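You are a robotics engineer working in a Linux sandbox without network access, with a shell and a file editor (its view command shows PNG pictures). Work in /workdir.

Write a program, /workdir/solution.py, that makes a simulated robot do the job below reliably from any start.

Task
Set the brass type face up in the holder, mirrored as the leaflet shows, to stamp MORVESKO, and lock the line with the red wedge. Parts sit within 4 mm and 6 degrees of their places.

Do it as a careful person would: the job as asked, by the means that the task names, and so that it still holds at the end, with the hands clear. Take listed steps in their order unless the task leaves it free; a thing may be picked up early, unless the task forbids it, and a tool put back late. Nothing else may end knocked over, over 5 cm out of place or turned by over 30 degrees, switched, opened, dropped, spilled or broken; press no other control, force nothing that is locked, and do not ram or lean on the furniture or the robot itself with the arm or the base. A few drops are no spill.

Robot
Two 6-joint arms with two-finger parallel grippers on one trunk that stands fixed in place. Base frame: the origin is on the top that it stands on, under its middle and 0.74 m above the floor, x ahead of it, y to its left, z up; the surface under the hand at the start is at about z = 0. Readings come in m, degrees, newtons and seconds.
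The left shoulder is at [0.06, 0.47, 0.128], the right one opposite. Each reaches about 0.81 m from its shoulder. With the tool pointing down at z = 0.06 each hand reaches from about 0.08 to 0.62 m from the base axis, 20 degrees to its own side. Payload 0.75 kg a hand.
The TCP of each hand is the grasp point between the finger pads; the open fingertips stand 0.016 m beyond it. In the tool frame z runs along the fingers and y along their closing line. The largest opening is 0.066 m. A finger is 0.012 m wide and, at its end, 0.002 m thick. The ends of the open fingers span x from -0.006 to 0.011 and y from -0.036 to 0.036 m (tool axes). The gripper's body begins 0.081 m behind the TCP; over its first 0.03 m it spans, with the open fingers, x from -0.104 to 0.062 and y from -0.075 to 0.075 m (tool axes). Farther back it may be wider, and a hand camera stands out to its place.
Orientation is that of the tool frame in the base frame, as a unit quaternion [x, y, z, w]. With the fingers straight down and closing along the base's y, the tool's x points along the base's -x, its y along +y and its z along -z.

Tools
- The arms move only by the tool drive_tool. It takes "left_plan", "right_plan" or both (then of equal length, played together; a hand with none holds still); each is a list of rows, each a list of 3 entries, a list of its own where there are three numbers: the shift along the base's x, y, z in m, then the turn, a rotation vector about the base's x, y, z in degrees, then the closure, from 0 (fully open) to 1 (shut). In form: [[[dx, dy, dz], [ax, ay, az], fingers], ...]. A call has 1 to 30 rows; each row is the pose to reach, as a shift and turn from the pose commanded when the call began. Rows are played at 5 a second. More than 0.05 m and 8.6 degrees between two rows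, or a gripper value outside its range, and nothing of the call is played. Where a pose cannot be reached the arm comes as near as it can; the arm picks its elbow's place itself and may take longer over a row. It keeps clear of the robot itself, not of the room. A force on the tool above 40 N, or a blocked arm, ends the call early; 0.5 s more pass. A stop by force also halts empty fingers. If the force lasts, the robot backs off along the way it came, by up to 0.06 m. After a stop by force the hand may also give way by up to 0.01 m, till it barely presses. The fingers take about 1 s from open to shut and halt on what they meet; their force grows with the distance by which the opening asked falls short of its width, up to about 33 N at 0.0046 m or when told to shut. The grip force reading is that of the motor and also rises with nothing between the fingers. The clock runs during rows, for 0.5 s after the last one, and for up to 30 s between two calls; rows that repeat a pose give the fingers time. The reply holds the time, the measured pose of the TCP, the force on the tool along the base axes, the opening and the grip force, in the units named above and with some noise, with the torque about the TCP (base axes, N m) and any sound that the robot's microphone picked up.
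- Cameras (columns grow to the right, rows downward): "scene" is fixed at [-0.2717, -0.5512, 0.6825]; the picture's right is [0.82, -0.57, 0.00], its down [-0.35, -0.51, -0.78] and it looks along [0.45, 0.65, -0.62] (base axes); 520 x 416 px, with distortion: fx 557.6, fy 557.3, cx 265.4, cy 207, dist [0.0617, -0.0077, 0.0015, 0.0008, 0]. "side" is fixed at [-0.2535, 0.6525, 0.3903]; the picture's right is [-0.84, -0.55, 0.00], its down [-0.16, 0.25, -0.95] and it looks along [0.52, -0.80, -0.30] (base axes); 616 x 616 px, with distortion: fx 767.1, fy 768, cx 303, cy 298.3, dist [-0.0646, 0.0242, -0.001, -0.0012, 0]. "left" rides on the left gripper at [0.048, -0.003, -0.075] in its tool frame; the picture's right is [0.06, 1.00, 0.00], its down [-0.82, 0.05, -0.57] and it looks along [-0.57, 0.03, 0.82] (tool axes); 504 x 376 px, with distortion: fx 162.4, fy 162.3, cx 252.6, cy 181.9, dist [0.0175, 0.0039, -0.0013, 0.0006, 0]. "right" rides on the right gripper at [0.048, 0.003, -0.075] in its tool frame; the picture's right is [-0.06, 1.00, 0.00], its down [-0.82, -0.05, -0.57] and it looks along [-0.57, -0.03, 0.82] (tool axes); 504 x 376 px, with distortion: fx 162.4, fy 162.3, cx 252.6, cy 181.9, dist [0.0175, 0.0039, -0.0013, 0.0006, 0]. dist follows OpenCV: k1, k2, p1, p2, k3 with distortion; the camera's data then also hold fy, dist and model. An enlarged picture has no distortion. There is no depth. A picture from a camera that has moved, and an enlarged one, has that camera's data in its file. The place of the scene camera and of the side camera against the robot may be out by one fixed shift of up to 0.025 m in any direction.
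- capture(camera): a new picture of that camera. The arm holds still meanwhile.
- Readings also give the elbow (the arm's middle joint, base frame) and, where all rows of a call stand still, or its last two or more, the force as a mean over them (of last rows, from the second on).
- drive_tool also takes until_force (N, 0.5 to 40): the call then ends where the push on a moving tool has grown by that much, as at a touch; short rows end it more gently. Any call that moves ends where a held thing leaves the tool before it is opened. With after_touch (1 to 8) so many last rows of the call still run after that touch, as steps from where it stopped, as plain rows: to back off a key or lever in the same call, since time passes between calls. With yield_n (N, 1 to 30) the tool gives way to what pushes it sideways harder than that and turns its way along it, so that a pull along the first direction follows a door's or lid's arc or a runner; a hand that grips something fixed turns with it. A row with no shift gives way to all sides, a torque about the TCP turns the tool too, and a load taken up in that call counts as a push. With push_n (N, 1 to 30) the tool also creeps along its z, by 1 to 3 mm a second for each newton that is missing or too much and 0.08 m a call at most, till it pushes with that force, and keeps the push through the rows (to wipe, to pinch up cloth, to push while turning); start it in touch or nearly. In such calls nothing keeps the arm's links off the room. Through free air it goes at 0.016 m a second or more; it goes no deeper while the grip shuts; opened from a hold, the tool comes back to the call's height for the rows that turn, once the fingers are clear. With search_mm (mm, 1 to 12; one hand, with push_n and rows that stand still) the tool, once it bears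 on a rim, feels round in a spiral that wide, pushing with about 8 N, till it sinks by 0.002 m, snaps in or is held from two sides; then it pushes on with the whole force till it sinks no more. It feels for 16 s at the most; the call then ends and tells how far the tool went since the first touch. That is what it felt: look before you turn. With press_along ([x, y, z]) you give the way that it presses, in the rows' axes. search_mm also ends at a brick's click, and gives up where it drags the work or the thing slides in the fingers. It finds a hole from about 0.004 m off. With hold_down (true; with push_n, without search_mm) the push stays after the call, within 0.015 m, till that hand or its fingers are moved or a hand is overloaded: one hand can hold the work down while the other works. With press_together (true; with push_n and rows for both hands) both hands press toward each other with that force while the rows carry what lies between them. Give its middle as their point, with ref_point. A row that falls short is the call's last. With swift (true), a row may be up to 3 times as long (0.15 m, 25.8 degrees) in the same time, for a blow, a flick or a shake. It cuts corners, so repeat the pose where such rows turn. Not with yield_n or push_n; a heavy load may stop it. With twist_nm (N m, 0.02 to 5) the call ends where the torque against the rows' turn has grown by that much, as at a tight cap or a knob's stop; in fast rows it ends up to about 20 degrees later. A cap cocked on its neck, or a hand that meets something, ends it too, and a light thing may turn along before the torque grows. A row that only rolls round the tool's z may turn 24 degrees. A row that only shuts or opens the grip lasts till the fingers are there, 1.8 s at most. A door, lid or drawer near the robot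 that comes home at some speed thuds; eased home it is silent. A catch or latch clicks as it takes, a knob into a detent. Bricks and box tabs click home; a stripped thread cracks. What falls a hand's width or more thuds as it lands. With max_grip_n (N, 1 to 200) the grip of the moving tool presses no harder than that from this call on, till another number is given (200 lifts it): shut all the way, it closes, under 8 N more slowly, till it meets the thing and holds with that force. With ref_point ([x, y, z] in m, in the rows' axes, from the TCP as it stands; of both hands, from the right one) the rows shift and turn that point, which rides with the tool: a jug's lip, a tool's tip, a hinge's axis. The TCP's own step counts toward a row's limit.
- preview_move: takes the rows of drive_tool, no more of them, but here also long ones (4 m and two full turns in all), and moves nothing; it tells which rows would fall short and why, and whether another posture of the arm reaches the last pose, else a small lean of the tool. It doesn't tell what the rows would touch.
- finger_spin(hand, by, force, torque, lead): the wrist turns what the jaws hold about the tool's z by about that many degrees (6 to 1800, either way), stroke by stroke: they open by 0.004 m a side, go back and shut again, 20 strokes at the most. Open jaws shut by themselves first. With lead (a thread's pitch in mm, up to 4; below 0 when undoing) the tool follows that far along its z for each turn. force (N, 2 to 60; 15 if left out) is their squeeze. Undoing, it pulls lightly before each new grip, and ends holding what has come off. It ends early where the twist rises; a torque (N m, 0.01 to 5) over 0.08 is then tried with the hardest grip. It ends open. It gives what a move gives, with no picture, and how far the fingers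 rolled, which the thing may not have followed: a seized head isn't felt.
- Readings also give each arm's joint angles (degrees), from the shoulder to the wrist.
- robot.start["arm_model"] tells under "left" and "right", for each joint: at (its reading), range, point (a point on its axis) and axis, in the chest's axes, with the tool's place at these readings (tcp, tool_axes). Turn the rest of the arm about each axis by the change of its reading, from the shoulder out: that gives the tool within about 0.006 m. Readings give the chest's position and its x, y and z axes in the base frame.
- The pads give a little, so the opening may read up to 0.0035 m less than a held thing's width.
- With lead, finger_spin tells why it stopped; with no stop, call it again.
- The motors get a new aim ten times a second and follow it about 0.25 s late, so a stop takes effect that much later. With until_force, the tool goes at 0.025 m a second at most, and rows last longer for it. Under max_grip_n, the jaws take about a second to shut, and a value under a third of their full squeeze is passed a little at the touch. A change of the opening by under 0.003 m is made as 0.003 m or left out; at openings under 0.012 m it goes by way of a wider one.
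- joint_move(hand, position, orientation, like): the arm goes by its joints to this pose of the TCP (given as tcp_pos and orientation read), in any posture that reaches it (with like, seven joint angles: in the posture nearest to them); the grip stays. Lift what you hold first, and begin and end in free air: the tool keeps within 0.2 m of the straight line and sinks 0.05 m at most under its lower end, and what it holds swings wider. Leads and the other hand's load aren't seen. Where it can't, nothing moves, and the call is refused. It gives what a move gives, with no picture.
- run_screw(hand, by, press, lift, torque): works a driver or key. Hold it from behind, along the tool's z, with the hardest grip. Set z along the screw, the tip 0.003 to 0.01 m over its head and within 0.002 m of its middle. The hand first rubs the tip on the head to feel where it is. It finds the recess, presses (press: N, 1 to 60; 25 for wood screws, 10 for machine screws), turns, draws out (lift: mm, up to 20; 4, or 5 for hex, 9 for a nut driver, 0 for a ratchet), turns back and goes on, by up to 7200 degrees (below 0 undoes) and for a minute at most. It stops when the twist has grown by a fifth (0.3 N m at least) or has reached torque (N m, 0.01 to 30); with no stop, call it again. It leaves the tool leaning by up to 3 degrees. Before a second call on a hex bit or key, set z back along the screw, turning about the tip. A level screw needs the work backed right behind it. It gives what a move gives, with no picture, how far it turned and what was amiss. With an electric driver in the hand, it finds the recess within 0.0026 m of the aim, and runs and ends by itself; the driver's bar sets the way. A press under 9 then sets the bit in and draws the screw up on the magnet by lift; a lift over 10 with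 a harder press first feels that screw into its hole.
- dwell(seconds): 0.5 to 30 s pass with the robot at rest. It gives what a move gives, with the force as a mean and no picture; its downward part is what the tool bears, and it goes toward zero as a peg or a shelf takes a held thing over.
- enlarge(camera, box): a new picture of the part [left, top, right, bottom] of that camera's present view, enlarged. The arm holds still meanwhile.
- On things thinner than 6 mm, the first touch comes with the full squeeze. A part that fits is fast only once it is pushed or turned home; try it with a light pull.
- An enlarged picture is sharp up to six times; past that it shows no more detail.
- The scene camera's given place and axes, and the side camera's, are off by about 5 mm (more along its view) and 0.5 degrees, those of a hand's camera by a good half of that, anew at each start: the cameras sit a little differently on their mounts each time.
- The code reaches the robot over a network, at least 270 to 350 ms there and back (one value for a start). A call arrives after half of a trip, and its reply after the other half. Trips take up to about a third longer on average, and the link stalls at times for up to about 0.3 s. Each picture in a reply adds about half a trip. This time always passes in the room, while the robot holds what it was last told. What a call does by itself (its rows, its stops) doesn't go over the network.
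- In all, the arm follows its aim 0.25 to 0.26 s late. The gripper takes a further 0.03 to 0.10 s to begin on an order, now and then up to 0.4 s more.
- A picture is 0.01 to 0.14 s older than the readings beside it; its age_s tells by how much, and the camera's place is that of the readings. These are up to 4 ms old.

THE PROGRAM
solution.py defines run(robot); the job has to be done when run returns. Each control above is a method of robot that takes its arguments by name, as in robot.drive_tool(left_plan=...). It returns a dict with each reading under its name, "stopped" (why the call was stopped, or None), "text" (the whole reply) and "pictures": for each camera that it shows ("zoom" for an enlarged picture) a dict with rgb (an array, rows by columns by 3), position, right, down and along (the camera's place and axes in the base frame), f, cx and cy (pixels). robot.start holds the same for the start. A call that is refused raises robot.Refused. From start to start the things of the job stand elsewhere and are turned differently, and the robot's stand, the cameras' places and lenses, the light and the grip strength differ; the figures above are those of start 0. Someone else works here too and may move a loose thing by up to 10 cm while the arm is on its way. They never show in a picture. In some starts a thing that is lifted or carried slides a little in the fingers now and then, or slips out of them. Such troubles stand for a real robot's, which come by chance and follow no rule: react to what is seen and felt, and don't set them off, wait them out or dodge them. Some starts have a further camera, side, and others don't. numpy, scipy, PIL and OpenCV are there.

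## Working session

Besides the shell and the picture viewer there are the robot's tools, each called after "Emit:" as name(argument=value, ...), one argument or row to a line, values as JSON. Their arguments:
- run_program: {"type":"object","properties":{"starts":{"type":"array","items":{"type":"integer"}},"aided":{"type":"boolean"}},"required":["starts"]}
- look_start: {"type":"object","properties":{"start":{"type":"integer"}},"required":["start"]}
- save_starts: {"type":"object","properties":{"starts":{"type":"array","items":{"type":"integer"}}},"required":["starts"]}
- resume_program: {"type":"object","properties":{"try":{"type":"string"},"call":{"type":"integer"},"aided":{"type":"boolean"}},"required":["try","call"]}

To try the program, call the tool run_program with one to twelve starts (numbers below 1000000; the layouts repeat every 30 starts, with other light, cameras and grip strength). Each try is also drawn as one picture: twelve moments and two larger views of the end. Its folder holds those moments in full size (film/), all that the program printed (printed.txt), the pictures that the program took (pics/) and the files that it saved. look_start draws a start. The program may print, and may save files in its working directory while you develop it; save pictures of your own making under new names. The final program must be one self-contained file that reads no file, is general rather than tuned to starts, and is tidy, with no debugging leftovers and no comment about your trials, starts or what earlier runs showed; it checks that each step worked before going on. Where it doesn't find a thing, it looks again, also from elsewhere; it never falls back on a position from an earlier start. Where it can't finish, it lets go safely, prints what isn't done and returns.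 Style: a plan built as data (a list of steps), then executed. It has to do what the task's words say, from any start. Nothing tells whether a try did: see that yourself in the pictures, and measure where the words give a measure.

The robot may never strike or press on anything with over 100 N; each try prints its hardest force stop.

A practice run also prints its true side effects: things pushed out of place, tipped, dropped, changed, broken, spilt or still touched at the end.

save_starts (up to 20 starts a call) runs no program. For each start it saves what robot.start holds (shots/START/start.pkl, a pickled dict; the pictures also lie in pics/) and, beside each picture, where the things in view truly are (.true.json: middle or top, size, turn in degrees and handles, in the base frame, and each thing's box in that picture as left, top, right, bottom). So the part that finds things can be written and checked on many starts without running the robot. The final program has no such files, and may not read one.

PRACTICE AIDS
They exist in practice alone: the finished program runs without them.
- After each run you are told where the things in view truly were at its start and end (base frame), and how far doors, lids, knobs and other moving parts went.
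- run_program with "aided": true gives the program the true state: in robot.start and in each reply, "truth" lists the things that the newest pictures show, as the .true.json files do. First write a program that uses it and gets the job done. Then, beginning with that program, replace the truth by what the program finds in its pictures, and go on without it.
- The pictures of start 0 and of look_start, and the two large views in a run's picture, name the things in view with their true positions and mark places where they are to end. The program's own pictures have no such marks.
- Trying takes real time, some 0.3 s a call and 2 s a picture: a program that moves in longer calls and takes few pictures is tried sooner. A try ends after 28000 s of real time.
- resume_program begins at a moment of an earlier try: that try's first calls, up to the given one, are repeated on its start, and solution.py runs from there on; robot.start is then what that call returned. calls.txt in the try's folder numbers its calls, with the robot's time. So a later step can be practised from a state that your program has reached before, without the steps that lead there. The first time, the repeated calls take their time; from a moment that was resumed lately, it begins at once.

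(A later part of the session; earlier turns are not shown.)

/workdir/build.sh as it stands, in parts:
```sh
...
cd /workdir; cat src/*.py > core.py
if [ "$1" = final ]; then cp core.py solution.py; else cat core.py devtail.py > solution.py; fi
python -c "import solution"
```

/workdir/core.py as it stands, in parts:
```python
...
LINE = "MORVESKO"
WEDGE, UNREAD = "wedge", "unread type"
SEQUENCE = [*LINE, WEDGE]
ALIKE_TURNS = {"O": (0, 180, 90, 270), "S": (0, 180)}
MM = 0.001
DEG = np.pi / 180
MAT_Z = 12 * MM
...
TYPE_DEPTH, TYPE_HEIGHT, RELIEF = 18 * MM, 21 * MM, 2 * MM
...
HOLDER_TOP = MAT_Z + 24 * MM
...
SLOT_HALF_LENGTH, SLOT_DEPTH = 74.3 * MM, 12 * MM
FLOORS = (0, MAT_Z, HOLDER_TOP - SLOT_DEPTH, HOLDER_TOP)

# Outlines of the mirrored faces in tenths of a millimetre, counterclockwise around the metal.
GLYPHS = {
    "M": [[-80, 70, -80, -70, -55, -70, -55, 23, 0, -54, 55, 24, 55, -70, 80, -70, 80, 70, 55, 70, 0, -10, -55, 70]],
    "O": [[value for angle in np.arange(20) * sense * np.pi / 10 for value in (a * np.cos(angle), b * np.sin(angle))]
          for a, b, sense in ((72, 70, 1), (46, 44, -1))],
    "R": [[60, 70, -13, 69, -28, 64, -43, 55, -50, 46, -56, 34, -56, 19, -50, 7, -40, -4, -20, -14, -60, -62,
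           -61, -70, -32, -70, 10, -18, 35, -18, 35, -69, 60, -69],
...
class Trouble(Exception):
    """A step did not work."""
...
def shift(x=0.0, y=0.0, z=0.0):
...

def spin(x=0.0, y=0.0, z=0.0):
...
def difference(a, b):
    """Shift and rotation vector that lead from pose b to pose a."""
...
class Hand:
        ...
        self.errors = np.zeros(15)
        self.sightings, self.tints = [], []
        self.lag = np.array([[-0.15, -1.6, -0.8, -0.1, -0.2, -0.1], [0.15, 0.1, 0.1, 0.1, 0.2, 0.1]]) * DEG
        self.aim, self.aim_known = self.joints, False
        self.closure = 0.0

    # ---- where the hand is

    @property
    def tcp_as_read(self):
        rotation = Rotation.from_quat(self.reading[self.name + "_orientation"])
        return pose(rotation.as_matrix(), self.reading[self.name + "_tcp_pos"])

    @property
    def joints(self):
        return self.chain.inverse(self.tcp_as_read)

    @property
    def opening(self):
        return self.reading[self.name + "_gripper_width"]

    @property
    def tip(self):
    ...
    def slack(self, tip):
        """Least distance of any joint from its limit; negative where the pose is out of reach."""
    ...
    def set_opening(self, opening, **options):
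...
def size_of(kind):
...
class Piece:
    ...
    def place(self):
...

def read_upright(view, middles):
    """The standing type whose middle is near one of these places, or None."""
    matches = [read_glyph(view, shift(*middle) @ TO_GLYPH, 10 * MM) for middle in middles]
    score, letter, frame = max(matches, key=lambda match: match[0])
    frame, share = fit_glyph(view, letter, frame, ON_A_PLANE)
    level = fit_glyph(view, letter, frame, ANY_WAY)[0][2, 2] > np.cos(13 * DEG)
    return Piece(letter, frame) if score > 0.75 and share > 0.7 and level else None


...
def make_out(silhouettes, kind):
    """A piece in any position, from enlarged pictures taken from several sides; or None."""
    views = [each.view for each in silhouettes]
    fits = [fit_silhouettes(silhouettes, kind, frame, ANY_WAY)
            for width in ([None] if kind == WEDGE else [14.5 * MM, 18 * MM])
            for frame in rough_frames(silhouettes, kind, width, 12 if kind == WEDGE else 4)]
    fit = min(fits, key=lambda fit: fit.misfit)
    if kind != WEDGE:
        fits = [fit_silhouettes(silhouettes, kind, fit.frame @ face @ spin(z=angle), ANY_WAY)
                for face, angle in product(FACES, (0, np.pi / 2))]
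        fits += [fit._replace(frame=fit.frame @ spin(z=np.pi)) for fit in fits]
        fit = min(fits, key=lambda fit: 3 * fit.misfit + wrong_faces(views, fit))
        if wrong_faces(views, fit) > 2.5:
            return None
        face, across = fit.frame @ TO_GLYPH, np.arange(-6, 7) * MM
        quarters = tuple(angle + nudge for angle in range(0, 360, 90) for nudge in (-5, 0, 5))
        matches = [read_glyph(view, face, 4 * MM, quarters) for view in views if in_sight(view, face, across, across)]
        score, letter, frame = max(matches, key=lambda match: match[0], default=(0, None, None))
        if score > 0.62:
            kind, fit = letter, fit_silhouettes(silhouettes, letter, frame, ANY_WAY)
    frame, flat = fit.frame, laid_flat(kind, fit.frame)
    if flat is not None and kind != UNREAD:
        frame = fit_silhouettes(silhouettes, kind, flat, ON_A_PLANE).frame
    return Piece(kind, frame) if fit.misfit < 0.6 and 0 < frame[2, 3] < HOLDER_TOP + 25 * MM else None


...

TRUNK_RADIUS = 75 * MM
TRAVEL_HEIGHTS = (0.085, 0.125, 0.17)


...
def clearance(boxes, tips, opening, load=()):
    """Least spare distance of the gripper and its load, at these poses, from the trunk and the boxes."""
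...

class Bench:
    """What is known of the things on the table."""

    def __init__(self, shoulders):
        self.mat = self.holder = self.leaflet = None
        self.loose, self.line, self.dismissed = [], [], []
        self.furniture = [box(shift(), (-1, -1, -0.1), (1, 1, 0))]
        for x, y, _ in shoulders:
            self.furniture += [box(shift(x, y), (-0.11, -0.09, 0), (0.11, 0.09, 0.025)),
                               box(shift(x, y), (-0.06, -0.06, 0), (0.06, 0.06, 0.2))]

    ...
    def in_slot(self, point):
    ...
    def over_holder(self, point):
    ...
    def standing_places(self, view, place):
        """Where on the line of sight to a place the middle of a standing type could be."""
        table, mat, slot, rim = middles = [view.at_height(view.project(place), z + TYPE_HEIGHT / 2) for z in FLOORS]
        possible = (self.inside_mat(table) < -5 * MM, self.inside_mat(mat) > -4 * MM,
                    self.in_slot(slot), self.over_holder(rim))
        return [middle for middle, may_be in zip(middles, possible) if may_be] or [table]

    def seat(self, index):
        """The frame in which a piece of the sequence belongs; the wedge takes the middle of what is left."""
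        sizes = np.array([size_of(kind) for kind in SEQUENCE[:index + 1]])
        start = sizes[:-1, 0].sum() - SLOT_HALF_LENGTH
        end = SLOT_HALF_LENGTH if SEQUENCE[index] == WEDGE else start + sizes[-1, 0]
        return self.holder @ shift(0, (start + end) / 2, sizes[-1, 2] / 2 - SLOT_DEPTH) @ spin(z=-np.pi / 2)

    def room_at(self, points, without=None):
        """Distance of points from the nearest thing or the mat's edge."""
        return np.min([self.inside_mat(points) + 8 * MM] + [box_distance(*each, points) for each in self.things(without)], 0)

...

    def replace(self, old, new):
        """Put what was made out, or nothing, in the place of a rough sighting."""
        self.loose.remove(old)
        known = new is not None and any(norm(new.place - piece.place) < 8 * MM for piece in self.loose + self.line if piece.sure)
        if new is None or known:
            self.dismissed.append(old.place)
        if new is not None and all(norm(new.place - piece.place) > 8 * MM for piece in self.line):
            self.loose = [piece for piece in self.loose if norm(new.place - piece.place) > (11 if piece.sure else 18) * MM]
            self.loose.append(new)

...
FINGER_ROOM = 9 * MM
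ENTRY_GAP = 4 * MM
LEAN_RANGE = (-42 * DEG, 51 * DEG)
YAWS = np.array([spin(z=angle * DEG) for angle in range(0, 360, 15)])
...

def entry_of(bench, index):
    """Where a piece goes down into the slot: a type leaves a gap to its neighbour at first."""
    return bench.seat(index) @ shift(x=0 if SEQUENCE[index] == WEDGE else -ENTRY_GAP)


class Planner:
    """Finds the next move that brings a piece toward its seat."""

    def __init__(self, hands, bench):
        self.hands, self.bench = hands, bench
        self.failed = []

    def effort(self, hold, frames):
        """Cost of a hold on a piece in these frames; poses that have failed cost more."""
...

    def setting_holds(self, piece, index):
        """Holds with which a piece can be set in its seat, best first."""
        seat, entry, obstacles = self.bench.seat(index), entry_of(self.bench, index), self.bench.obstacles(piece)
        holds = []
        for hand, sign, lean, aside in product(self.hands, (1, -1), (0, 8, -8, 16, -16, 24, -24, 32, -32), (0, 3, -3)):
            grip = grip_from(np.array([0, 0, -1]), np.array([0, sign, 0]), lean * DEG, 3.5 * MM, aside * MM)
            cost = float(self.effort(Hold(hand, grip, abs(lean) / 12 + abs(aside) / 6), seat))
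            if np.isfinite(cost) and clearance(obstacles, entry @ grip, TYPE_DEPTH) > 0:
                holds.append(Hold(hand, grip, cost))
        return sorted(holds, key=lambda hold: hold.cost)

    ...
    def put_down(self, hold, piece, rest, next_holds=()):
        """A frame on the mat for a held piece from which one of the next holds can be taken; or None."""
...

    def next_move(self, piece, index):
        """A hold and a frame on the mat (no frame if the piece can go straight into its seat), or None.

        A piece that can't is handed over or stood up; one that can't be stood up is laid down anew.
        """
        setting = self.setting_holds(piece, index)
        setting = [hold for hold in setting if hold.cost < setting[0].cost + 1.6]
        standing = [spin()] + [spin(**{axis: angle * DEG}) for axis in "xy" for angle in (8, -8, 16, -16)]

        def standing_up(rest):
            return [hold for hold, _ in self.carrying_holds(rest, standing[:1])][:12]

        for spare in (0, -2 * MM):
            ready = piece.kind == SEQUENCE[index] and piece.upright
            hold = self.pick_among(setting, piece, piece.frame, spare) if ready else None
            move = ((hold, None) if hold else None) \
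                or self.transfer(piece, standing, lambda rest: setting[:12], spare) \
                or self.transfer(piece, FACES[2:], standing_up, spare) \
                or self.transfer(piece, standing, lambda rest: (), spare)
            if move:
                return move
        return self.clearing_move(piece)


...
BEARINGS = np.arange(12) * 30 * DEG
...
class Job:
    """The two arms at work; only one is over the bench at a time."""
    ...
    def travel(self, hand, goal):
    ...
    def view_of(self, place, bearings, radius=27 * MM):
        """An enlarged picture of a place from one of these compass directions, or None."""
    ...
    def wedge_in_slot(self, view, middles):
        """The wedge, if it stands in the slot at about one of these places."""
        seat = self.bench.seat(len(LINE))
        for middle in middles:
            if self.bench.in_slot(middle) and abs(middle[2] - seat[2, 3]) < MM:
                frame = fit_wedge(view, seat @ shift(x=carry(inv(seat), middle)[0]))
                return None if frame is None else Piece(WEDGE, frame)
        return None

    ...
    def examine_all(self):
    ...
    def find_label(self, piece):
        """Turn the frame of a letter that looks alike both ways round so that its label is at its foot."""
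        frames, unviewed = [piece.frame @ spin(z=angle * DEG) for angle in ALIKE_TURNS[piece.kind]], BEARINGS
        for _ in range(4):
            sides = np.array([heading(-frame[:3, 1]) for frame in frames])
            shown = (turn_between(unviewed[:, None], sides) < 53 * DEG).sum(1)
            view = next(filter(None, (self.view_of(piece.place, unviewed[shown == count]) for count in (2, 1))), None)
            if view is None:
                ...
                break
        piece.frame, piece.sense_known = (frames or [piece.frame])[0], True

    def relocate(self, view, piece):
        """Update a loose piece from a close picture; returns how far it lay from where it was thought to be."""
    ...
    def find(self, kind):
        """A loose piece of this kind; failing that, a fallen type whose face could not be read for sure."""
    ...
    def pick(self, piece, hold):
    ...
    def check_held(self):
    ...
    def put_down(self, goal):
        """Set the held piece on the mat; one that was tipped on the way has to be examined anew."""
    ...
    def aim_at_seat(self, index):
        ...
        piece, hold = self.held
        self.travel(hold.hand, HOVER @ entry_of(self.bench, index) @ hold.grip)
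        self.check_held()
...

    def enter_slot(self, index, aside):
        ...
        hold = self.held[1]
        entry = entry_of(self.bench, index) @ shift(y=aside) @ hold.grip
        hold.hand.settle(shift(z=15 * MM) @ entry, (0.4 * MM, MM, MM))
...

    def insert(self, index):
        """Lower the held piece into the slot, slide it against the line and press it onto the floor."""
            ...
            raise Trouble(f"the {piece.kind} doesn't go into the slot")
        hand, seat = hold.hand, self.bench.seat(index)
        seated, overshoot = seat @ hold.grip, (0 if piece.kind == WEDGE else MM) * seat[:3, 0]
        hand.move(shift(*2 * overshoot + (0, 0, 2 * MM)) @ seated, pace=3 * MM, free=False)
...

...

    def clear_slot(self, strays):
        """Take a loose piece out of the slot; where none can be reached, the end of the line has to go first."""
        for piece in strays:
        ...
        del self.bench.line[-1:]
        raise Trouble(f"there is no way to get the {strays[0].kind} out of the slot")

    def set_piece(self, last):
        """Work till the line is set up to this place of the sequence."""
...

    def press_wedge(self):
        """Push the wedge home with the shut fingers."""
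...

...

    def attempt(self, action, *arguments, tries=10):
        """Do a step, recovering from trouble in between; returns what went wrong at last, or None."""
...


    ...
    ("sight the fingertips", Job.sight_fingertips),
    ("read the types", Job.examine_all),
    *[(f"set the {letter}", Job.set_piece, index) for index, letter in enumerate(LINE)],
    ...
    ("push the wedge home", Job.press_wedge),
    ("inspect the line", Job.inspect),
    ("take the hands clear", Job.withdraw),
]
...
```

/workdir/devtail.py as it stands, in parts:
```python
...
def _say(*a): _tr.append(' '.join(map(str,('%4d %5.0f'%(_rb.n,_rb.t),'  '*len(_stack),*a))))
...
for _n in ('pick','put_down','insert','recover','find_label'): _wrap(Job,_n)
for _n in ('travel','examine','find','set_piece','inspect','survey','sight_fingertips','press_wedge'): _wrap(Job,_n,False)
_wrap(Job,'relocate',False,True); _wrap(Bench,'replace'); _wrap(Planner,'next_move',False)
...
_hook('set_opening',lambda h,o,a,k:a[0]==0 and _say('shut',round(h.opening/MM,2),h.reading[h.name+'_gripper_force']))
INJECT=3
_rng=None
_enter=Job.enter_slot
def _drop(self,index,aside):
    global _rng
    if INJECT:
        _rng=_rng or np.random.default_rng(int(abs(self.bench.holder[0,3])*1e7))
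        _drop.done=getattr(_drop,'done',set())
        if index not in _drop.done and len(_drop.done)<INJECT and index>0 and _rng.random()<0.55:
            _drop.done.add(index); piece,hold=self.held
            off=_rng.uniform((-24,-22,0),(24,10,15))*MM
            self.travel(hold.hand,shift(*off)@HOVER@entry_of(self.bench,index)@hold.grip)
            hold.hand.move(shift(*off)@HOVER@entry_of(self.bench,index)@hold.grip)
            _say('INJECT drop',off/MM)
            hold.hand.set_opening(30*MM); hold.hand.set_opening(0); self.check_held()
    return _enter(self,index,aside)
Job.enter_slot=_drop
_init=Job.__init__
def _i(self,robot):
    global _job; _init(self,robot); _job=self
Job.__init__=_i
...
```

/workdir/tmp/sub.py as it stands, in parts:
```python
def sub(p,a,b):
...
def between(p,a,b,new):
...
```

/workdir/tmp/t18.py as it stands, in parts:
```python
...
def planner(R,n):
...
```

```bash
cd /workdir; for s in 21 22 25 26 27 29 3 5; do echo == $s; grep "TROUBLE\|INJECT" runs/015_start$s/trace.txt | sed 's/  */ /g; s/stopped in row .*the held thing left.*/SLIP/; s/TROUBLE //' | grep -v "slipped out" | cut -d' ' -f2,4- | tr '\n' ';' | cut -c1-900; echo; done
```

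```text
== 21
179 SLIP;309 INJECT drop [16.9 -4.5 14.7];455 INJECT drop [ 5.4 -15.2 7.2];493 there is no way to get the unread type out of the slot;522 the O is not where it was;534 there is no way to get the unread type out of the slot;622 there is no way to get the unread type out of the slot;790 INJECT drop [11.2 7.4 5.3];911 SLIP;

== 22
175 INJECT drop [-22.2 -10.2 12.7];291 INJECT drop [-16.6 -1.6 9.9];549 SLIP;655 INJECT drop [18.7 4.5 7.2];739 SLIP;

== 25
190 INJECT drop [ 5.3 -10.6 14.2];220 the fingers didn't close squarely on the unread type;479 INJECT drop [ 8.9 -8.8 10.2];538 SLIP;748 INJECT drop [16.2 -8.9 9.3];

== 26
224 INJECT drop [14.9 6.7 5.4];376 INJECT drop [18. -5.3 2.7];569 INJECT drop [-20.4 -6.2 9.7];

== 27
235 INJECT drop [ 12.2 -10.4 3.5];513 SLIP;629 INJECT drop [8.7 1.7 3.9];

== 29
171 the M is not where it was;250 INJECT drop [ 23. -10.3 11.5];335 INJECT drop [-22.5 2.1 3.4];549 INJECT drop [13.1 -7.8 11.9];

== 3
202 INJECT drop [-9.4 1.5 11.4];351 INJECT drop [ 11.5 -18.4 10.8];588 INJECT drop [ 11.3 -10. 12.4];

== 5
202 INJECT drop [ 3.4 -3.6 14.6];353 INJECT drop [ 8.5 -3.8 2. ];407 the fingers didn't close squarely on the unread type;451 the fingers didn't close squarely on the unread type;681 INJECT drop [ 2.9 -15.6 4. ];762 the unread type has moved;788 the unread type has moved;813 the unread type is not where it was;944 the unread type has moved;970 the unread type has moved;995 the unread type is not where it was;1757 unread type is not where it was;
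```

```bash
cd /workdir/tmp; python - <<'EOF'
from sub import *
p='src/10_geometry.py'
sub(p,'"S": (0, 180)}','"S": (0, 180), "N": (0, 180)}')
sub(p,"FLOORS = (0, MAT_Z, HOLDER_TOP - SLOT_DEPTH, HOLDER_TOP)\n","SLOT_FLOOR = HOLDER_TOP - SLOT_DEPTH\nFLOORS = (0, MAT_Z, SLOT_FLOOR, HOLDER_TOP, SLOT_FLOOR + TYPE_HEIGHT + RELIEF)\n")
p='src/40_seeing.py'
sub(p,"0 < frame[2, 3] < HOLDER_TOP + 25 * MM","0 < frame[2, 3] < FLOORS[-1] + 15 * MM")
sub(p,'''    @property
    def box(self):''','''    @property
    def in_doubt(self):
        """Whether it looks alike both ways round and its label hasn't told which is which."""
        return self.kind in ALIKE_TURNS and not self.sense_known

    @property
    def box(self):''')
p='src/50_room.py'
sub(p,"table, mat, slot, rim = middles = [","table, mat, slot, rim, on_line = middles = [")
sub(p,"self.in_slot(slot), self.over_holder(rim))","self.in_slot(slot), self.over_holder(rim), any(norm((on_line - piece.place)[:2]) < 12 * MM for piece in self.line))")
between(p,"    def seat(self","    def room_at",'''    def seat(self, index):
        """Where a piece of the sequence belongs; the wedge takes the middle of what the types leave."""
        kind, sizes = SEQUENCE[index], np.array([size_of(kind) for kind in SEQUENCE[:index + 1]])
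        start = sizes[:-1, 0].sum() - SLOT_HALF_LENGTH
        end = SLOT_HALF_LENGTH if kind == WEDGE else start + sizes[-1, 0]
        frame = self.holder @ shift(0, (start + end) / 2, sizes[-1, 2] / 2 - SLOT_DEPTH) @ spin(z=-np.pi / 2)
        return Seat(kind, frame, frame @ shift(x=0 if kind == WEDGE else -ENTRY_GAP))

''')
sub(p,'''class Bench:''','''class Seat(NamedTuple):
    """Where a kind of piece belongs, and where it is lowered; a type then slides up to its neighbour."""
    kind: str
    frame: np.ndarray
    entry: np.ndarray


class Bench:''')
sub(p,"TRUNK_RADIUS = 75 * MM\n","TRUNK_RADIUS = 75 * MM\nENTRY_GAP = 4 * MM\n")
sub(p,"self.loose, self.line, self.dismissed = [], [], []","self.loose, self.line, self.dismissed, self.spare_seats = [], [], [], []")
between(p,"    def replace(self",None,'''    def knows(self, new):
        """Whether what was made out is a piece that is known already."""
        return any(piece.sure and norm(new.place - piece.place) < 8 * MM for piece in self.loose + self.line)

    def replace(self, old, new):
        """Put what was made out, or nothing, in the place of a rough sighting."""
        self.loose.remove(old)
        if new is None or self.knows(new):
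            self.dismissed.append(old.place)
        else:
            self.loose = [piece for piece in self.loose if norm(new.place - piece.place) > (11 if piece.sure else 18) * MM]
            self.loose.append(new)

''')
p='src/60_plans.py'
sub(p,"ENTRY_GAP = 4 * MM\n","")
between(p,"def entry_of","class Planner","")
sub(p,'''    def setting_holds(self, piece, index):
        """Holds with which a piece can be set in its seat, best first."""
        seat, entry, obstacles = self.bench.seat(index), entry_of(self.bench, index), self.bench.obstacles(piece)
        holds = []
''','''    def setting_holds(self, piece, seat):
        """Holds with which a piece can be set in its seat, best first."""
        holds, obstacles = [], self.bench.obstacles(piece)
''')
sub(p,"abs(aside) / 6), seat))","abs(aside) / 6), seat.frame))")
sub(p,"clearance(obstacles, entry @ grip,","clearance(obstacles, seat.entry @ grip,")
sub(p,"def next_move(self, piece, index):","def next_move(self, piece, seat):")
sub(p,"self.setting_holds(piece, index)","self.setting_holds(piece, seat)")
sub(p,"ready = piece.kind == SEQUENCE[index] and piece.upright","ready = piece.kind == seat.kind and piece.upright and not piece.in_doubt")
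p='src/70_job.py'
sub(p,"seat = self.bench.seat(len(LINE))\n","seat = self.bench.seat(len(LINE)).frame\n")
sub(p,'''read_upright(view, middles)
            elif''','''read_upright(view, middles)
                piece = None if piece is None or bench.knows(piece) else piece
            elif''')
sub(p,"        piece.frame, piece.sense_known = (frames or [piece.frame])[0], True\n",'''        piece.frame, piece.sense_known = (frames or [piece.frame])[0], len(frames) == 1 or self.doubts > 1
        self.doubts += len(frames) != 1
''')
sub(p,"HOVER @ entry_of(self.bench, index) @ hold.grip","HOVER @ self.bench.seat(index).entry @ hold.grip")
sub(p,"entry = entry_of(self.bench, index) @ shift","entry = self.bench.seat(index).entry @ shift")
sub(p,"hand, seat = hold.hand, self.bench.seat(index)\n","hand, seat = hold.hand, self.bench.seat(index).frame\n")
between(p,"    def set_piece","    def press_wedge",'''    def take_toward(self, piece, seat):
        """Make the next move with a piece; True if it is then held ready for its seat."""
        if piece.upright and piece.in_doubt:
            self.find_label(piece)
        move = self.planner.next_move(piece, seat)
        if move is None:
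            piece.sure = False
            raise Trouble(f"there is no way to take hold of the {piece.kind}")
        hold, stopover = move
        self.pick(piece, hold)
        if stopover is not None:
            self.put_down(stopover)
        return stopover is None

    def set_piece(self, last):
        """Work till the line is set up to this place of the sequence."""
        for _ in range(24):
            index = len(self.bench.line)
            if index > last:
                return
            piece = self.find(SEQUENCE[index])
            strays = [other for other in self.bench.loose if self.bench.over_holder(other.place)]
            if strays and (strays != [piece] or piece.kind == WEDGE or not piece.upright):
                self.clear_holder(sorted(strays, key=lambda stray: -stray.place[2]))
            elif self.take_toward(piece, self.bench.seat(index)):
                self.insert(index)
        raise Trouble("the piece doesn't get to its seat")

    def note_spares(self):
        """Read all types, and remember where those stand that the line doesn't need."""
        self.examine_all()
        spares = [piece for piece in self.bench.loose if piece.upright and piece.kind in set(GLYPHS) - set(LINE)]
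        for piece in spares:
            if piece.in_doubt:
                self.find_label(piece)
        self.bench.spare_seats = [Seat(piece.kind, piece.frame, piece.frame) for piece in spares]

    def restore_spares(self):
        """Put back any spare type that has been knocked out of its place."""
        for seat in self.bench.spare_seats:
            for _ in range(8):
                piece = self.find(seat.kind)
                view = self.view_of(piece.place, BEARINGS)
                if view is not None:
                    self.relocate(view, piece)
                offsets = np.array([difference(piece.frame @ spin(z=angle * DEG), seat.frame)
                                    for angle in ALIKE_TURNS.get(piece.kind, (0,))])
                if norm(offsets[0, :3]) < 30 * MM and norm(offsets[:, 3:], axis=1).min() < 24 * DEG:
                    break
                if self.take_toward(piece, seat):
                    self.put_down(seat.frame)
            else:
                raise Trouble(f"the spare {seat.kind} doesn't get back to its place")

''')
sub(p,'''    def clear_slot(self, strays):
        """Take a loose piece out of the slot;''','''    def clear_holder(self, strays):
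        """Take a loose piece off the holder;''')
sub(p,'''get the {strays[0].kind} out of the slot")''','''get the {strays[0].kind} off the holder")''')
sub(p,'''("read the types", Job.examine_all),''','''("read the types", Job.note_spares),''')
sub(p,'''    ("inspect the line", Job.inspect),
''','''    ("check the spare types", Job.restore_spares),
    ("inspect the line", Job.inspect),
''')
sub(p,"tries=10):","tries=16):")
p='devtail.py'
between(p,"INJECT=","_init=Job.__init__",'''INJECT=3
_rng=None
_pick=Job.pick
def _drop(self,piece,hold):
    global _rng
    _pick(self,piece,hold)
    if INJECT:
        _rng=_rng or np.random.default_rng(int(abs(self.bench.holder[0,3])*1e7))
        _drop.n=getattr(_drop,'n',0)
        others=[p for p in self.bench.loose if p.sure and norm(p.place-piece.place)<0.13]
        if _drop.n<INJECT and others and _rng.random()<0.4:
            _drop.n+=1; o=min(others,key=lambda p:norm(p.place-piece.place)-0.05*(p.kind in 'TNA'))
            off=np.append((o.place-piece.place)[:2]+_rng.uniform(-16,16,2)*MM,_rng.uniform(0,25)*MM)
            tip=shift(*off)@hold.hand.tip
            if hold.hand.slack(tip)>0 and clearance(self.bench.obstacles(),tip,30*MM)>0:
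                self.travel(hold.hand,tip); hold.hand.move(tip)
                _say('INJECT drop onto',o.kind)
                hold.hand.set_opening(30*MM); hold.hand.set_opening(0); self.check_held()
Job.pick=_drop
''')
sub(p,"'set_piece','inspect'","'set_piece','inspect','restore_spares','note_spares'")
EOF
cd ..; ./build.sh; python -m pyflakes core.py 2>/dev/null; grep -n "entry_of\|has_room\|clear_slot" solution.py
```

```text
(no output)
```

Emit:
run_program(
  starts=[0,4,12,18,32,36,39,43],
  aided=true,
)

```text
start 0: the program ran to its end; ended at 1314 s after 787 calls; force stops 0; side effects: none; picture: runs/016_start0/film.png
truly, at the start (base frame, m): brass type middle [0.13, 0.158, 0.024], turned -168.0 degrees; brass type middle [0.118, 0.222, 0.024], turned -148.0 degrees; brass type middle [0.251, -0.158, 0.024], turned 71.0 degrees; brass type middle [0.197, -0.167, 0.024], turned -105.0 degrees; brass type middle [0.284, -0.102, 0.024], turned 30.0 degrees; brass type middle [0.283, -0.25, 0.024], turned 174.0 degrees; brass type middle [0.312, 0.183, 0.024], turned -36.0 degrees; brass type middle [0.318, -0.107, 0.024], turned -153.0 degrees; locking wedge middle [0.231, -0.296, 0.022], turned -128.0 degrees; spare type middle [0.168, -0.118, 0.024], turned -90.0 degrees; foil type holder middle [0.224, 0.022, 0.024], turned -90.0 degrees; foil type board middle [0.226, 0.022, 0.01], turned -90.0 degrees; foil type leaflet middle [0.494, 0.076, 0.133], turned -89.0 degrees; spare type middle [0.168, 0.214, 0.024], turned -90.0 degrees; spare type middle [0.238, 0.266, 0.024], turned -90.0 degrees
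truly, at the end (base frame, m): brass type middle [0.171, -0.044, 0.036], turned -90.0 degrees; brass type middle [0.171, 0.065, 0.036], turned -90.0 degrees; brass type middle [0.172, -0.01, 0.036], turned -90.0 degrees; brass type middle [0.171, 0.006, 0.036], turned -90.0 degrees; brass type middle [0.171, 0.021, 0.036], turned -90.0 degrees; brass type middle [0.172, 0.034, 0.036], turned -90.0 degrees; brass type middle [0.172, 0.049, 0.036], turned -90.0 degrees; brass type middle [0.171, -0.026, 0.036], turned -90.0 degrees; locking wedge middle [0.171, 0.084, 0.034], turned 90.0 degrees; spare type middle [0.238, 0.266, 0.024], turned -90.0 degrees; spare type middle [0.168, 0.214, 0.024], turned -90.0 degrees; waxed thread cone middle [0.566, -0.558, 0.064], turned 40.0 degrees; beeswax tin middle [0.556, 0.582, 0.025], turned -75.0 degrees; spare type middle [0.168, -0.118, 0.024], turned -90.0 degrees
troubles 3 time 1314 origin [249.6 365.3] calls 787 real 1248 cpu 37

start 4: the program ran to its end; ended at 900 s after 568 calls; force stops 0; side effects: none; picture: runs/016_start4/film.png
truly, at the start (base frame, m): brass type middle [0.211, 0.257, 0.024], turned -175.0 degrees; brass type middle [0.356, 0.232, 0.024], turned 177.0 degrees; brass type middle [0.366, 0.113, 0.024], turned 130.0 degrees; brass type middle [0.246, -0.227, 0.024], turned -109.0 degrees; brass type middle [0.377, -0.054, 0.024], turned 131.0 degrees; brass type middle [0.353, -0.331, 0.024], turned 158.0 degrees; brass type middle [0.383, 0.021, 0.024], turned -79.0 degrees; brass type middle [0.279, -0.149, 0.024], turned -112.0 degrees; locking wedge middle [0.248, -0.287, 0.022], turned -151.0 degrees; spare type middle [0.218, -0.168, 0.024], turned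 -90.0 degrees; foil type holder middle [0.274, -0.028, 0.024], turned -90.0 degrees; spare type middle [0.288, 0.216, 0.024], turned -90.0 degrees; foil type board middle [0.276, -0.028, 0.01], turned -90.0 degrees; foil type leaflet middle [0.538, -0.13, 0.133], turned -88.0 degrees; spare type middle [0.218, 0.164, 0.024], turned -90.0 degrees
truly, at the end (base frame, m): brass type middle [0.222, -0.093, 0.036], turned -90.0 degrees; brass type middle [0.222, 0.016, 0.036], turned -90.0 degrees; brass type middle [0.221, -0.059, 0.036], turned -90.0 degrees; brass type middle [0.221, -0.044, 0.036], turned -90.0 degrees; brass type middle [0.221, -0.029, 0.036], turned -90.0 degrees; brass type middle [0.221, -0.015, 0.036], turned -90.0 degrees; brass type middle [0.222, 0.0, 0.036], turned -90.0 degrees; brass type middle [0.221, -0.075, 0.036], turned -90.0 degrees; locking wedge middle [0.221, 0.035, 0.034], turned 90.0 degrees; spare type middle [0.288, 0.216, 0.024], turned -90.0 degrees; spare type middle [0.218, 0.164, 0.024], turned -90.0 degrees; spare type middle [0.218, -0.168, 0.024], turned -90.0 degrees; beeswax tin middle [0.606, 0.532, 0.025], turned -75.0 degrees; waxed thread cone middle [0.616, -0.608, 0.064], turned 40.0 degrees; foil type leaflet middle [0.538, -0.13, 0.133], turned -88.0 degrees
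troubles 2 time 899 origin [298.6 319.5] calls 568 real 900 cpu 26

start 12: the program ran to its end; ended at 1181 s after 781 calls; force stops 0; side effects: none; picture: runs/016_start12/film.png
truly, at the start (base frame, m): brass type middle [0.333, 0.224, 0.024], turned -47.0 degrees; brass type middle [0.225, 0.289, 0.024], turned -83.0 degrees; brass type middle [0.334, -0.192, 0.024], turned -47.0 degrees; brass type middle [0.324, -0.259, 0.024], turned 67.0 degrees; brass type middle [0.38, -0.135, 0.024], turned -9.0 degrees; brass type middle [0.25, -0.201, 0.024], turned -21.0 degrees; brass type middle [0.33, 0.14, 0.024], turned 167.0 degrees; brass type middle [0.309, -0.151, 0.024], turned 37.0 degrees; locking wedge middle [0.372, -0.311, 0.022], turned -47.0 degrees; spare type middle [0.218, 0.164, 0.024], turned -90.0 degrees; spare type middle [0.218, -0.168, 0.024], turned -90.0 degrees; foil type holder middle [0.274, -0.028, 0.024], turned -90.0 degrees; spare type middle [0.288, 0.216, 0.024], turned -90.0 degrees; foil type board middle [0.276, -0.028, 0.01], turned -90.0 degrees; foil type leaflet middle [0.527, -0.097, 0.133], turned -95.0 degrees
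truly, at the end (base frame, m): brass type middle [0.221, -0.094, 0.036], turned -90.0 degrees; brass type middle [0.221, -0.076, 0.036], turned -90.0 degrees; brass type middle [0.221, -0.06, 0.036], turned -90.0 degrees; brass type middle [0.221, -0.044, 0.036], turned -90.0 degrees; brass type middle [0.221, -0.029, 0.036], turned -90.0 degrees; brass type middle [0.221, -0.016, 0.036], turned -90.0 degrees; brass type middle [0.221, -0.001, 0.036], turned -90.0 degrees; brass type middle [0.221, 0.016, 0.036], turned -90.0 degrees; locking wedge middle [0.221, 0.034, 0.034], turned -90.0 degrees; spare type middle [0.288, 0.216, 0.024], turned -91.0 degrees; spare type middle [0.218, 0.164, 0.024], turned -90.0 degrees; spare type middle [0.218, -0.168, 0.024], turned -90.0 degrees; beeswax tin middle [0.606, 0.532, 0.025], turned -75.0 degrees; waxed thread cone middle [0.616, -0.608, 0.064], turned 40.0 degrees
troubles 4 time 1181 origin [303.3 314.5] calls 781 real 1139 cpu 41

start 18: the program ran to its end; ended at 1735 s after 1163 calls; force stops 0; side effects: none; picture: runs/016_start18/film.png
truly, at the start (base frame, m): brass type middle [0.19, 0.146, 0.016], turned -142.0 degrees; brass type middle [0.18, 0.203, 0.009], turned -100.0 degrees; brass type middle [0.41, -0.116, 0.024], turned 50.0 degrees; brass type middle [0.182, -0.168, 0.008], turned 79.0 degrees; brass type middle [0.322, 0.225, 0.024], turned 41.0 degrees; brass type middle [0.417, -0.243, 0.024], turned -157.0 degrees; brass type middle [0.422, 0.064, 0.024], turned 161.0 degrees; brass type middle [0.335, -0.088, 0.024], turned -79.0 degrees; locking wedge middle [0.409, -0.278, 0.022], turned -83.0 degrees; spare type middle [0.268, -0.118, 0.024], turned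 -90.0 degrees; foil type holder middle [0.324, 0.022, 0.024], turned -90.0 degrees; spare type middle [0.268, 0.214, 0.024], turned -90.0 degrees; foil type board middle [0.326, 0.022, 0.01], turned -90.0 degrees; spare type middle [0.338, 0.266, 0.024], turned -90.0 degrees; foil type leaflet middle [0.594, 0.011, 0.133], turned -83.0 degrees
truly, at the end (base frame, m): brass type middle [0.272, -0.044, 0.036], turned -90.0 degrees; brass type middle [0.271, 0.066, 0.036], turned -90.0 degrees; brass type middle [0.271, -0.009, 0.036], turned -90.0 degrees; brass type middle [0.271, 0.006, 0.036], turned -90.0 degrees; brass type middle [0.271, 0.021, 0.036], turned -90.0 degrees; brass type middle [0.271, 0.035, 0.036], turned -90.0 degrees; brass type middle [0.271, 0.049, 0.036], turned -90.0 degrees; brass type middle [0.272, -0.025, 0.036], turned -90.0 degrees; locking wedge middle [0.271, 0.085, 0.034], turned 91.0 degrees; spare type middle [0.338, 0.266, 0.024], turned -90.0 degrees; spare type middle [0.268, 0.214, 0.024], turned -89.0 degrees; spare type middle [0.268, -0.118, 0.024], turned -90.0 degrees; waxed thread cone middle [0.666, -0.558, 0.064], turned 40.0 degrees; beeswax tin middle [0.656, 0.582, 0.025], turned -75.0 degrees
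troubles 3 time 1735 origin [286.8 358.6] calls 1163 real 1545 cpu 57

start 32: the program ran to its end; ended at 1241 s after 771 calls; force stops 0; side effects: none; picture: runs/016_start32/film.png
truly, at the start (base frame, m): brass type middle [0.234, 0.275, 0.024], turned -46.0 degrees; brass type middle [0.368, 0.218, 0.024], turned 65.0 degrees; brass type middle [0.386, 0.078, 0.024], turned -98.0 degrees; brass type middle [0.13, -0.167, 0.009], turned -80.0 degrees; brass type middle [0.368, 0.143, 0.024], turned -139.0 degrees; brass type middle [0.285, -0.316, 0.024], turned -111.0 degrees; brass type middle [0.381, -0.047, 0.024], turned -112.0 degrees; brass type middle [0.37, -0.17, 0.024], turned -141.0 degrees; locking wedge middle [0.312, -0.358, 0.022], turned -97.0 degrees; spare type middle [0.288, 0.216, 0.024], turned -90.0 degrees; spare type middle [0.218, 0.164, 0.024], turned -90.0 degrees; spare type middle [0.218, -0.168, 0.024], turned -90.0 degrees; foil type holder middle [0.274, -0.028, 0.024], turned -90.0 degrees; foil type board middle [0.276, -0.028, 0.01], turned -90.0 degrees; foil type leaflet middle [0.554, 0.055, 0.133], turned -88.0 degrees
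truly, at the end (base frame, m): brass type middle [0.222, -0.093, 0.036], turned -90.0 degrees; brass type middle [0.221, 0.016, 0.036], turned -90.0 degrees; brass type middle [0.221, -0.059, 0.036], turned -90.0 degrees; brass type middle [0.221, -0.043, 0.036], turned -90.0 degrees; brass type middle [0.222, -0.029, 0.036], turned -90.0 degrees; brass type middle [0.221, -0.015, 0.036], turned 90.0 degrees; brass type middle [0.222, 0.0, 0.036], turned -90.0 degrees; brass type middle [0.221, -0.075, 0.036], turned -90.0 degrees; locking wedge middle [0.222, 0.036, 0.034], turned -90.0 degrees; spare type middle [0.288, 0.216, 0.024], turned -90.0 degrees; spare type middle [0.218, 0.164, 0.024], turned -90.0 degrees; spare type middle [0.218, -0.168, 0.024], turned -90.0 degrees; waxed thread cone middle [0.616, -0.608, 0.064], turned 40.0 degrees
troubles 3 time 1241 origin [289.4 366.3] calls 771 real 1152 cpu 40

start 36: the program ran to its end; ended at 1003 s after 620 calls; force stops 0; side effects: none; picture: runs/016_start36/film.png
truly, at the start (base frame, m): brass type middle [0.239, 0.292, 0.024], turned 7.0 degrees; brass type middle [0.199, 0.267, 0.024], turned -19.0 degrees; brass type middle [0.352, -0.178, 0.024], turned 142.0 degrees; brass type middle [0.263, -0.354, 0.024], turned -91.0 degrees; brass type middle [0.387, -0.005, 0.024], turned -87.0 degrees; brass type middle [0.185, -0.206, 0.024], turned 39.0 degrees; brass type middle [0.361, 0.108, 0.024], turned -165.0 degrees; brass type middle [0.386, -0.086, 0.024], turned 50.0 degrees; locking wedge middle [0.232, -0.203, 0.022], turned 127.0 degrees; spare type middle [0.218, -0.168, 0.024], turned -90.0 degrees; spare type middle [0.288, 0.216, 0.024], turned -90.0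 degrees; spare type middle [0.218, 0.164, 0.024], turned -90.0 degrees; foil type leaflet middle [0.52, -0.109, 0.133], turned -92.0 degrees; foil type holder middle [0.274, -0.028, 0.024], turned -90.0 degrees; foil type board middle [0.276, -0.028, 0.01], turned -90.0 degrees
truly, at the end (base frame, m): brass type middle [0.221, -0.093, 0.036], turned -90.0 degrees; brass type middle [0.221, 0.016, 0.036], turned -90.0 degrees; brass type middle [0.221, -0.059, 0.036], turned -90.0 degrees; brass type middle [0.221, -0.044, 0.036], turned -90.0 degrees; brass type middle [0.221, -0.029, 0.036], turned -90.0 degrees; brass type middle [0.221, -0.015, 0.036], turned -90.0 degrees; brass type middle [0.221, 0.0, 0.036], turned -90.0 degrees; brass type middle [0.221, -0.075, 0.036], turned -90.0 degrees; locking wedge middle [0.221, 0.035, 0.034], turned -90.0 degrees; spare type middle [0.288, 0.216, 0.024], turned -90.0 degrees; spare type middle [0.218, 0.164, 0.024], turned -90.0 degrees; spare type middle [0.218, -0.168, 0.024], turned -90.0 degrees; beeswax tin middle [0.606, 0.532, 0.025], turned -75.0 degrees; waxed thread cone middle [0.616, -0.608, 0.064], turned 40.0 degrees; foil type leaflet middle [0.52, -0.109, 0.133], turned -92.0 degrees
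troubles 2 time 1003 origin [247.2 365.6] calls 620 real 933 cpu 26

start 39: the program ran to its end; ended at 1330 s after 843 calls; force stops 0; side effects: none; picture: runs/016_start39/film.png
truly, at the start (base frame, m): brass type middle [0.246, 0.245, 0.024], turned 36.0 degrees; brass type middle [0.233, -0.209, 0.024], turned 88.0 degrees; brass type middle [0.437, -0.219, 0.024], turned 47.0 degrees; brass type middle [0.212, -0.331, 0.024], turned 117.0 degrees; brass type middle [0.418, -0.062, 0.024], turned -12.0 degrees; brass type middle [0.374, -0.365, 0.024], turned 146.0 degrees; brass type middle [0.412, 0.082, 0.024], turned 119.0 degrees; brass type middle [0.317, -0.241, 0.024], turned -95.0 degrees; locking wedge middle [0.416, -0.383, 0.022], turned 151.0 degrees; spare type middle [0.268, 0.114, 0.024], turned -90.0 degrees; spare type middle [0.338, 0.166, 0.024], turned -90.0 degrees; foil type holder middle [0.324, -0.078, 0.024], turned -90.0 degrees; foil type board middle [0.326, -0.078, 0.01], turned -90.0 degrees; spare type middle [0.268, -0.218, 0.024], turned -90.0 degrees; foil type leaflet middle [0.603, -0.139, 0.133], turned -86.0 degrees
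truly, at the end (base frame, m): brass type middle [0.271, -0.143, 0.036], turned -90.0 degrees; brass type middle [0.271, -0.125, 0.036], turned -90.0 degrees; brass type middle [0.271, -0.109, 0.036], turned -90.0 degrees; brass type middle [0.271, -0.093, 0.036], turned -90.0 degrees; brass type middle [0.271, -0.079, 0.036], turned -90.0 degrees; brass type middle [0.271, -0.065, 0.036], turned -90.0 degrees; brass type middle [0.271, -0.05, 0.036], turned -90.0 degrees; brass type middle [0.271, -0.034, 0.036], turned -90.0 degrees; locking wedge middle [0.271, -0.014, 0.034], turned -90.0 degrees; spare type middle [0.268, -0.218, 0.024], turned -90.0 degrees; spare type middle [0.338, 0.166, 0.024], turned -90.0 degrees; spare type middle [0.268, 0.114, 0.024], turned -90.0 degrees; foil type holder middle [0.324, -0.078, 0.024], turned -90.0 degrees; beeswax tin middle [0.656, 0.482, 0.025], turned -75.0 degrees; foil type board middle [0.326, -0.078, 0.01], turned -90.0 degrees
troubles 4 time 1330 origin [289.  353.7] calls 843 real 1223 cpu 43

start 43: the program ran to its end; ended at 1224 s after 740 calls; force stops 0; side effects: none; picture: runs/016_start43/film.png
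truly, at the start (base frame, m): brass type middle [0.33, 0.23, 0.024], turned 117.0 degrees; brass type middle [0.164, 0.169, 0.024], turned -14.0 degrees; brass type middle [0.262, -0.244, 0.024], turned 148.0 degrees; brass type middle [0.213, -0.347, 0.024], turned 170.0 degrees; brass type middle [0.375, 0.042, 0.024], turned 97.0 degrees; brass type middle [0.327, -0.291, 0.024], turned -153.0 degrees; brass type middle [0.384, 0.189, 0.024], turned -176.0 degrees; brass type middle [0.327, -0.196, 0.024], turned 94.0 degrees; locking wedge middle [0.288, -0.33, 0.022], turned 5.0 degrees; spare type middle [0.288, 0.216, 0.024], turned -90.0 degrees; spare type middle [0.218, 0.164, 0.024], turned -90.0 degrees; foil type holder middle [0.274, -0.028, 0.024], turned -90.0 degrees; foil type board middle [0.276, -0.028, 0.01], turned -90.0 degrees; spare type middle [0.218, -0.168, 0.024], turned -90.0 degrees; foil type leaflet middle [0.549, -0.039, 0.133], turned -92.0 degrees
truly, at the end (base frame, m): brass type middle [0.222, -0.093, 0.036], turned -90.0 degrees; brass type middle [0.222, -0.075, 0.036], turned -90.0 degrees; brass type middle [0.221, -0.059, 0.036], turned -90.0 degrees; brass type middle [0.221, -0.043, 0.036], turned -90.0 degrees; brass type middle [0.222, -0.029, 0.036], turned -90.0 degrees; brass type middle [0.221, -0.015, 0.036], turned -90.0 degrees; brass type middle [0.222, 0.0, 0.036], turned -90.0 degrees; brass type middle [0.221, 0.016, 0.036], turned -90.0 degrees; locking wedge middle [0.222, 0.036, 0.034], turned -90.0 degrees; spare type middle [0.288, 0.216, 0.024], turned -90.0 degrees; spare type middle [0.218, -0.168, 0.024], turned -90.0 degrees; spare type middle [0.218, 0.164, 0.024], turned -90.0 degrees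; waxed thread cone middle [0.616, -0.608, 0.064], turned 40.0 degrees
troubles 3 time 1223 origin [248.4 361.1] calls 740 real 1156 cpu 36
```

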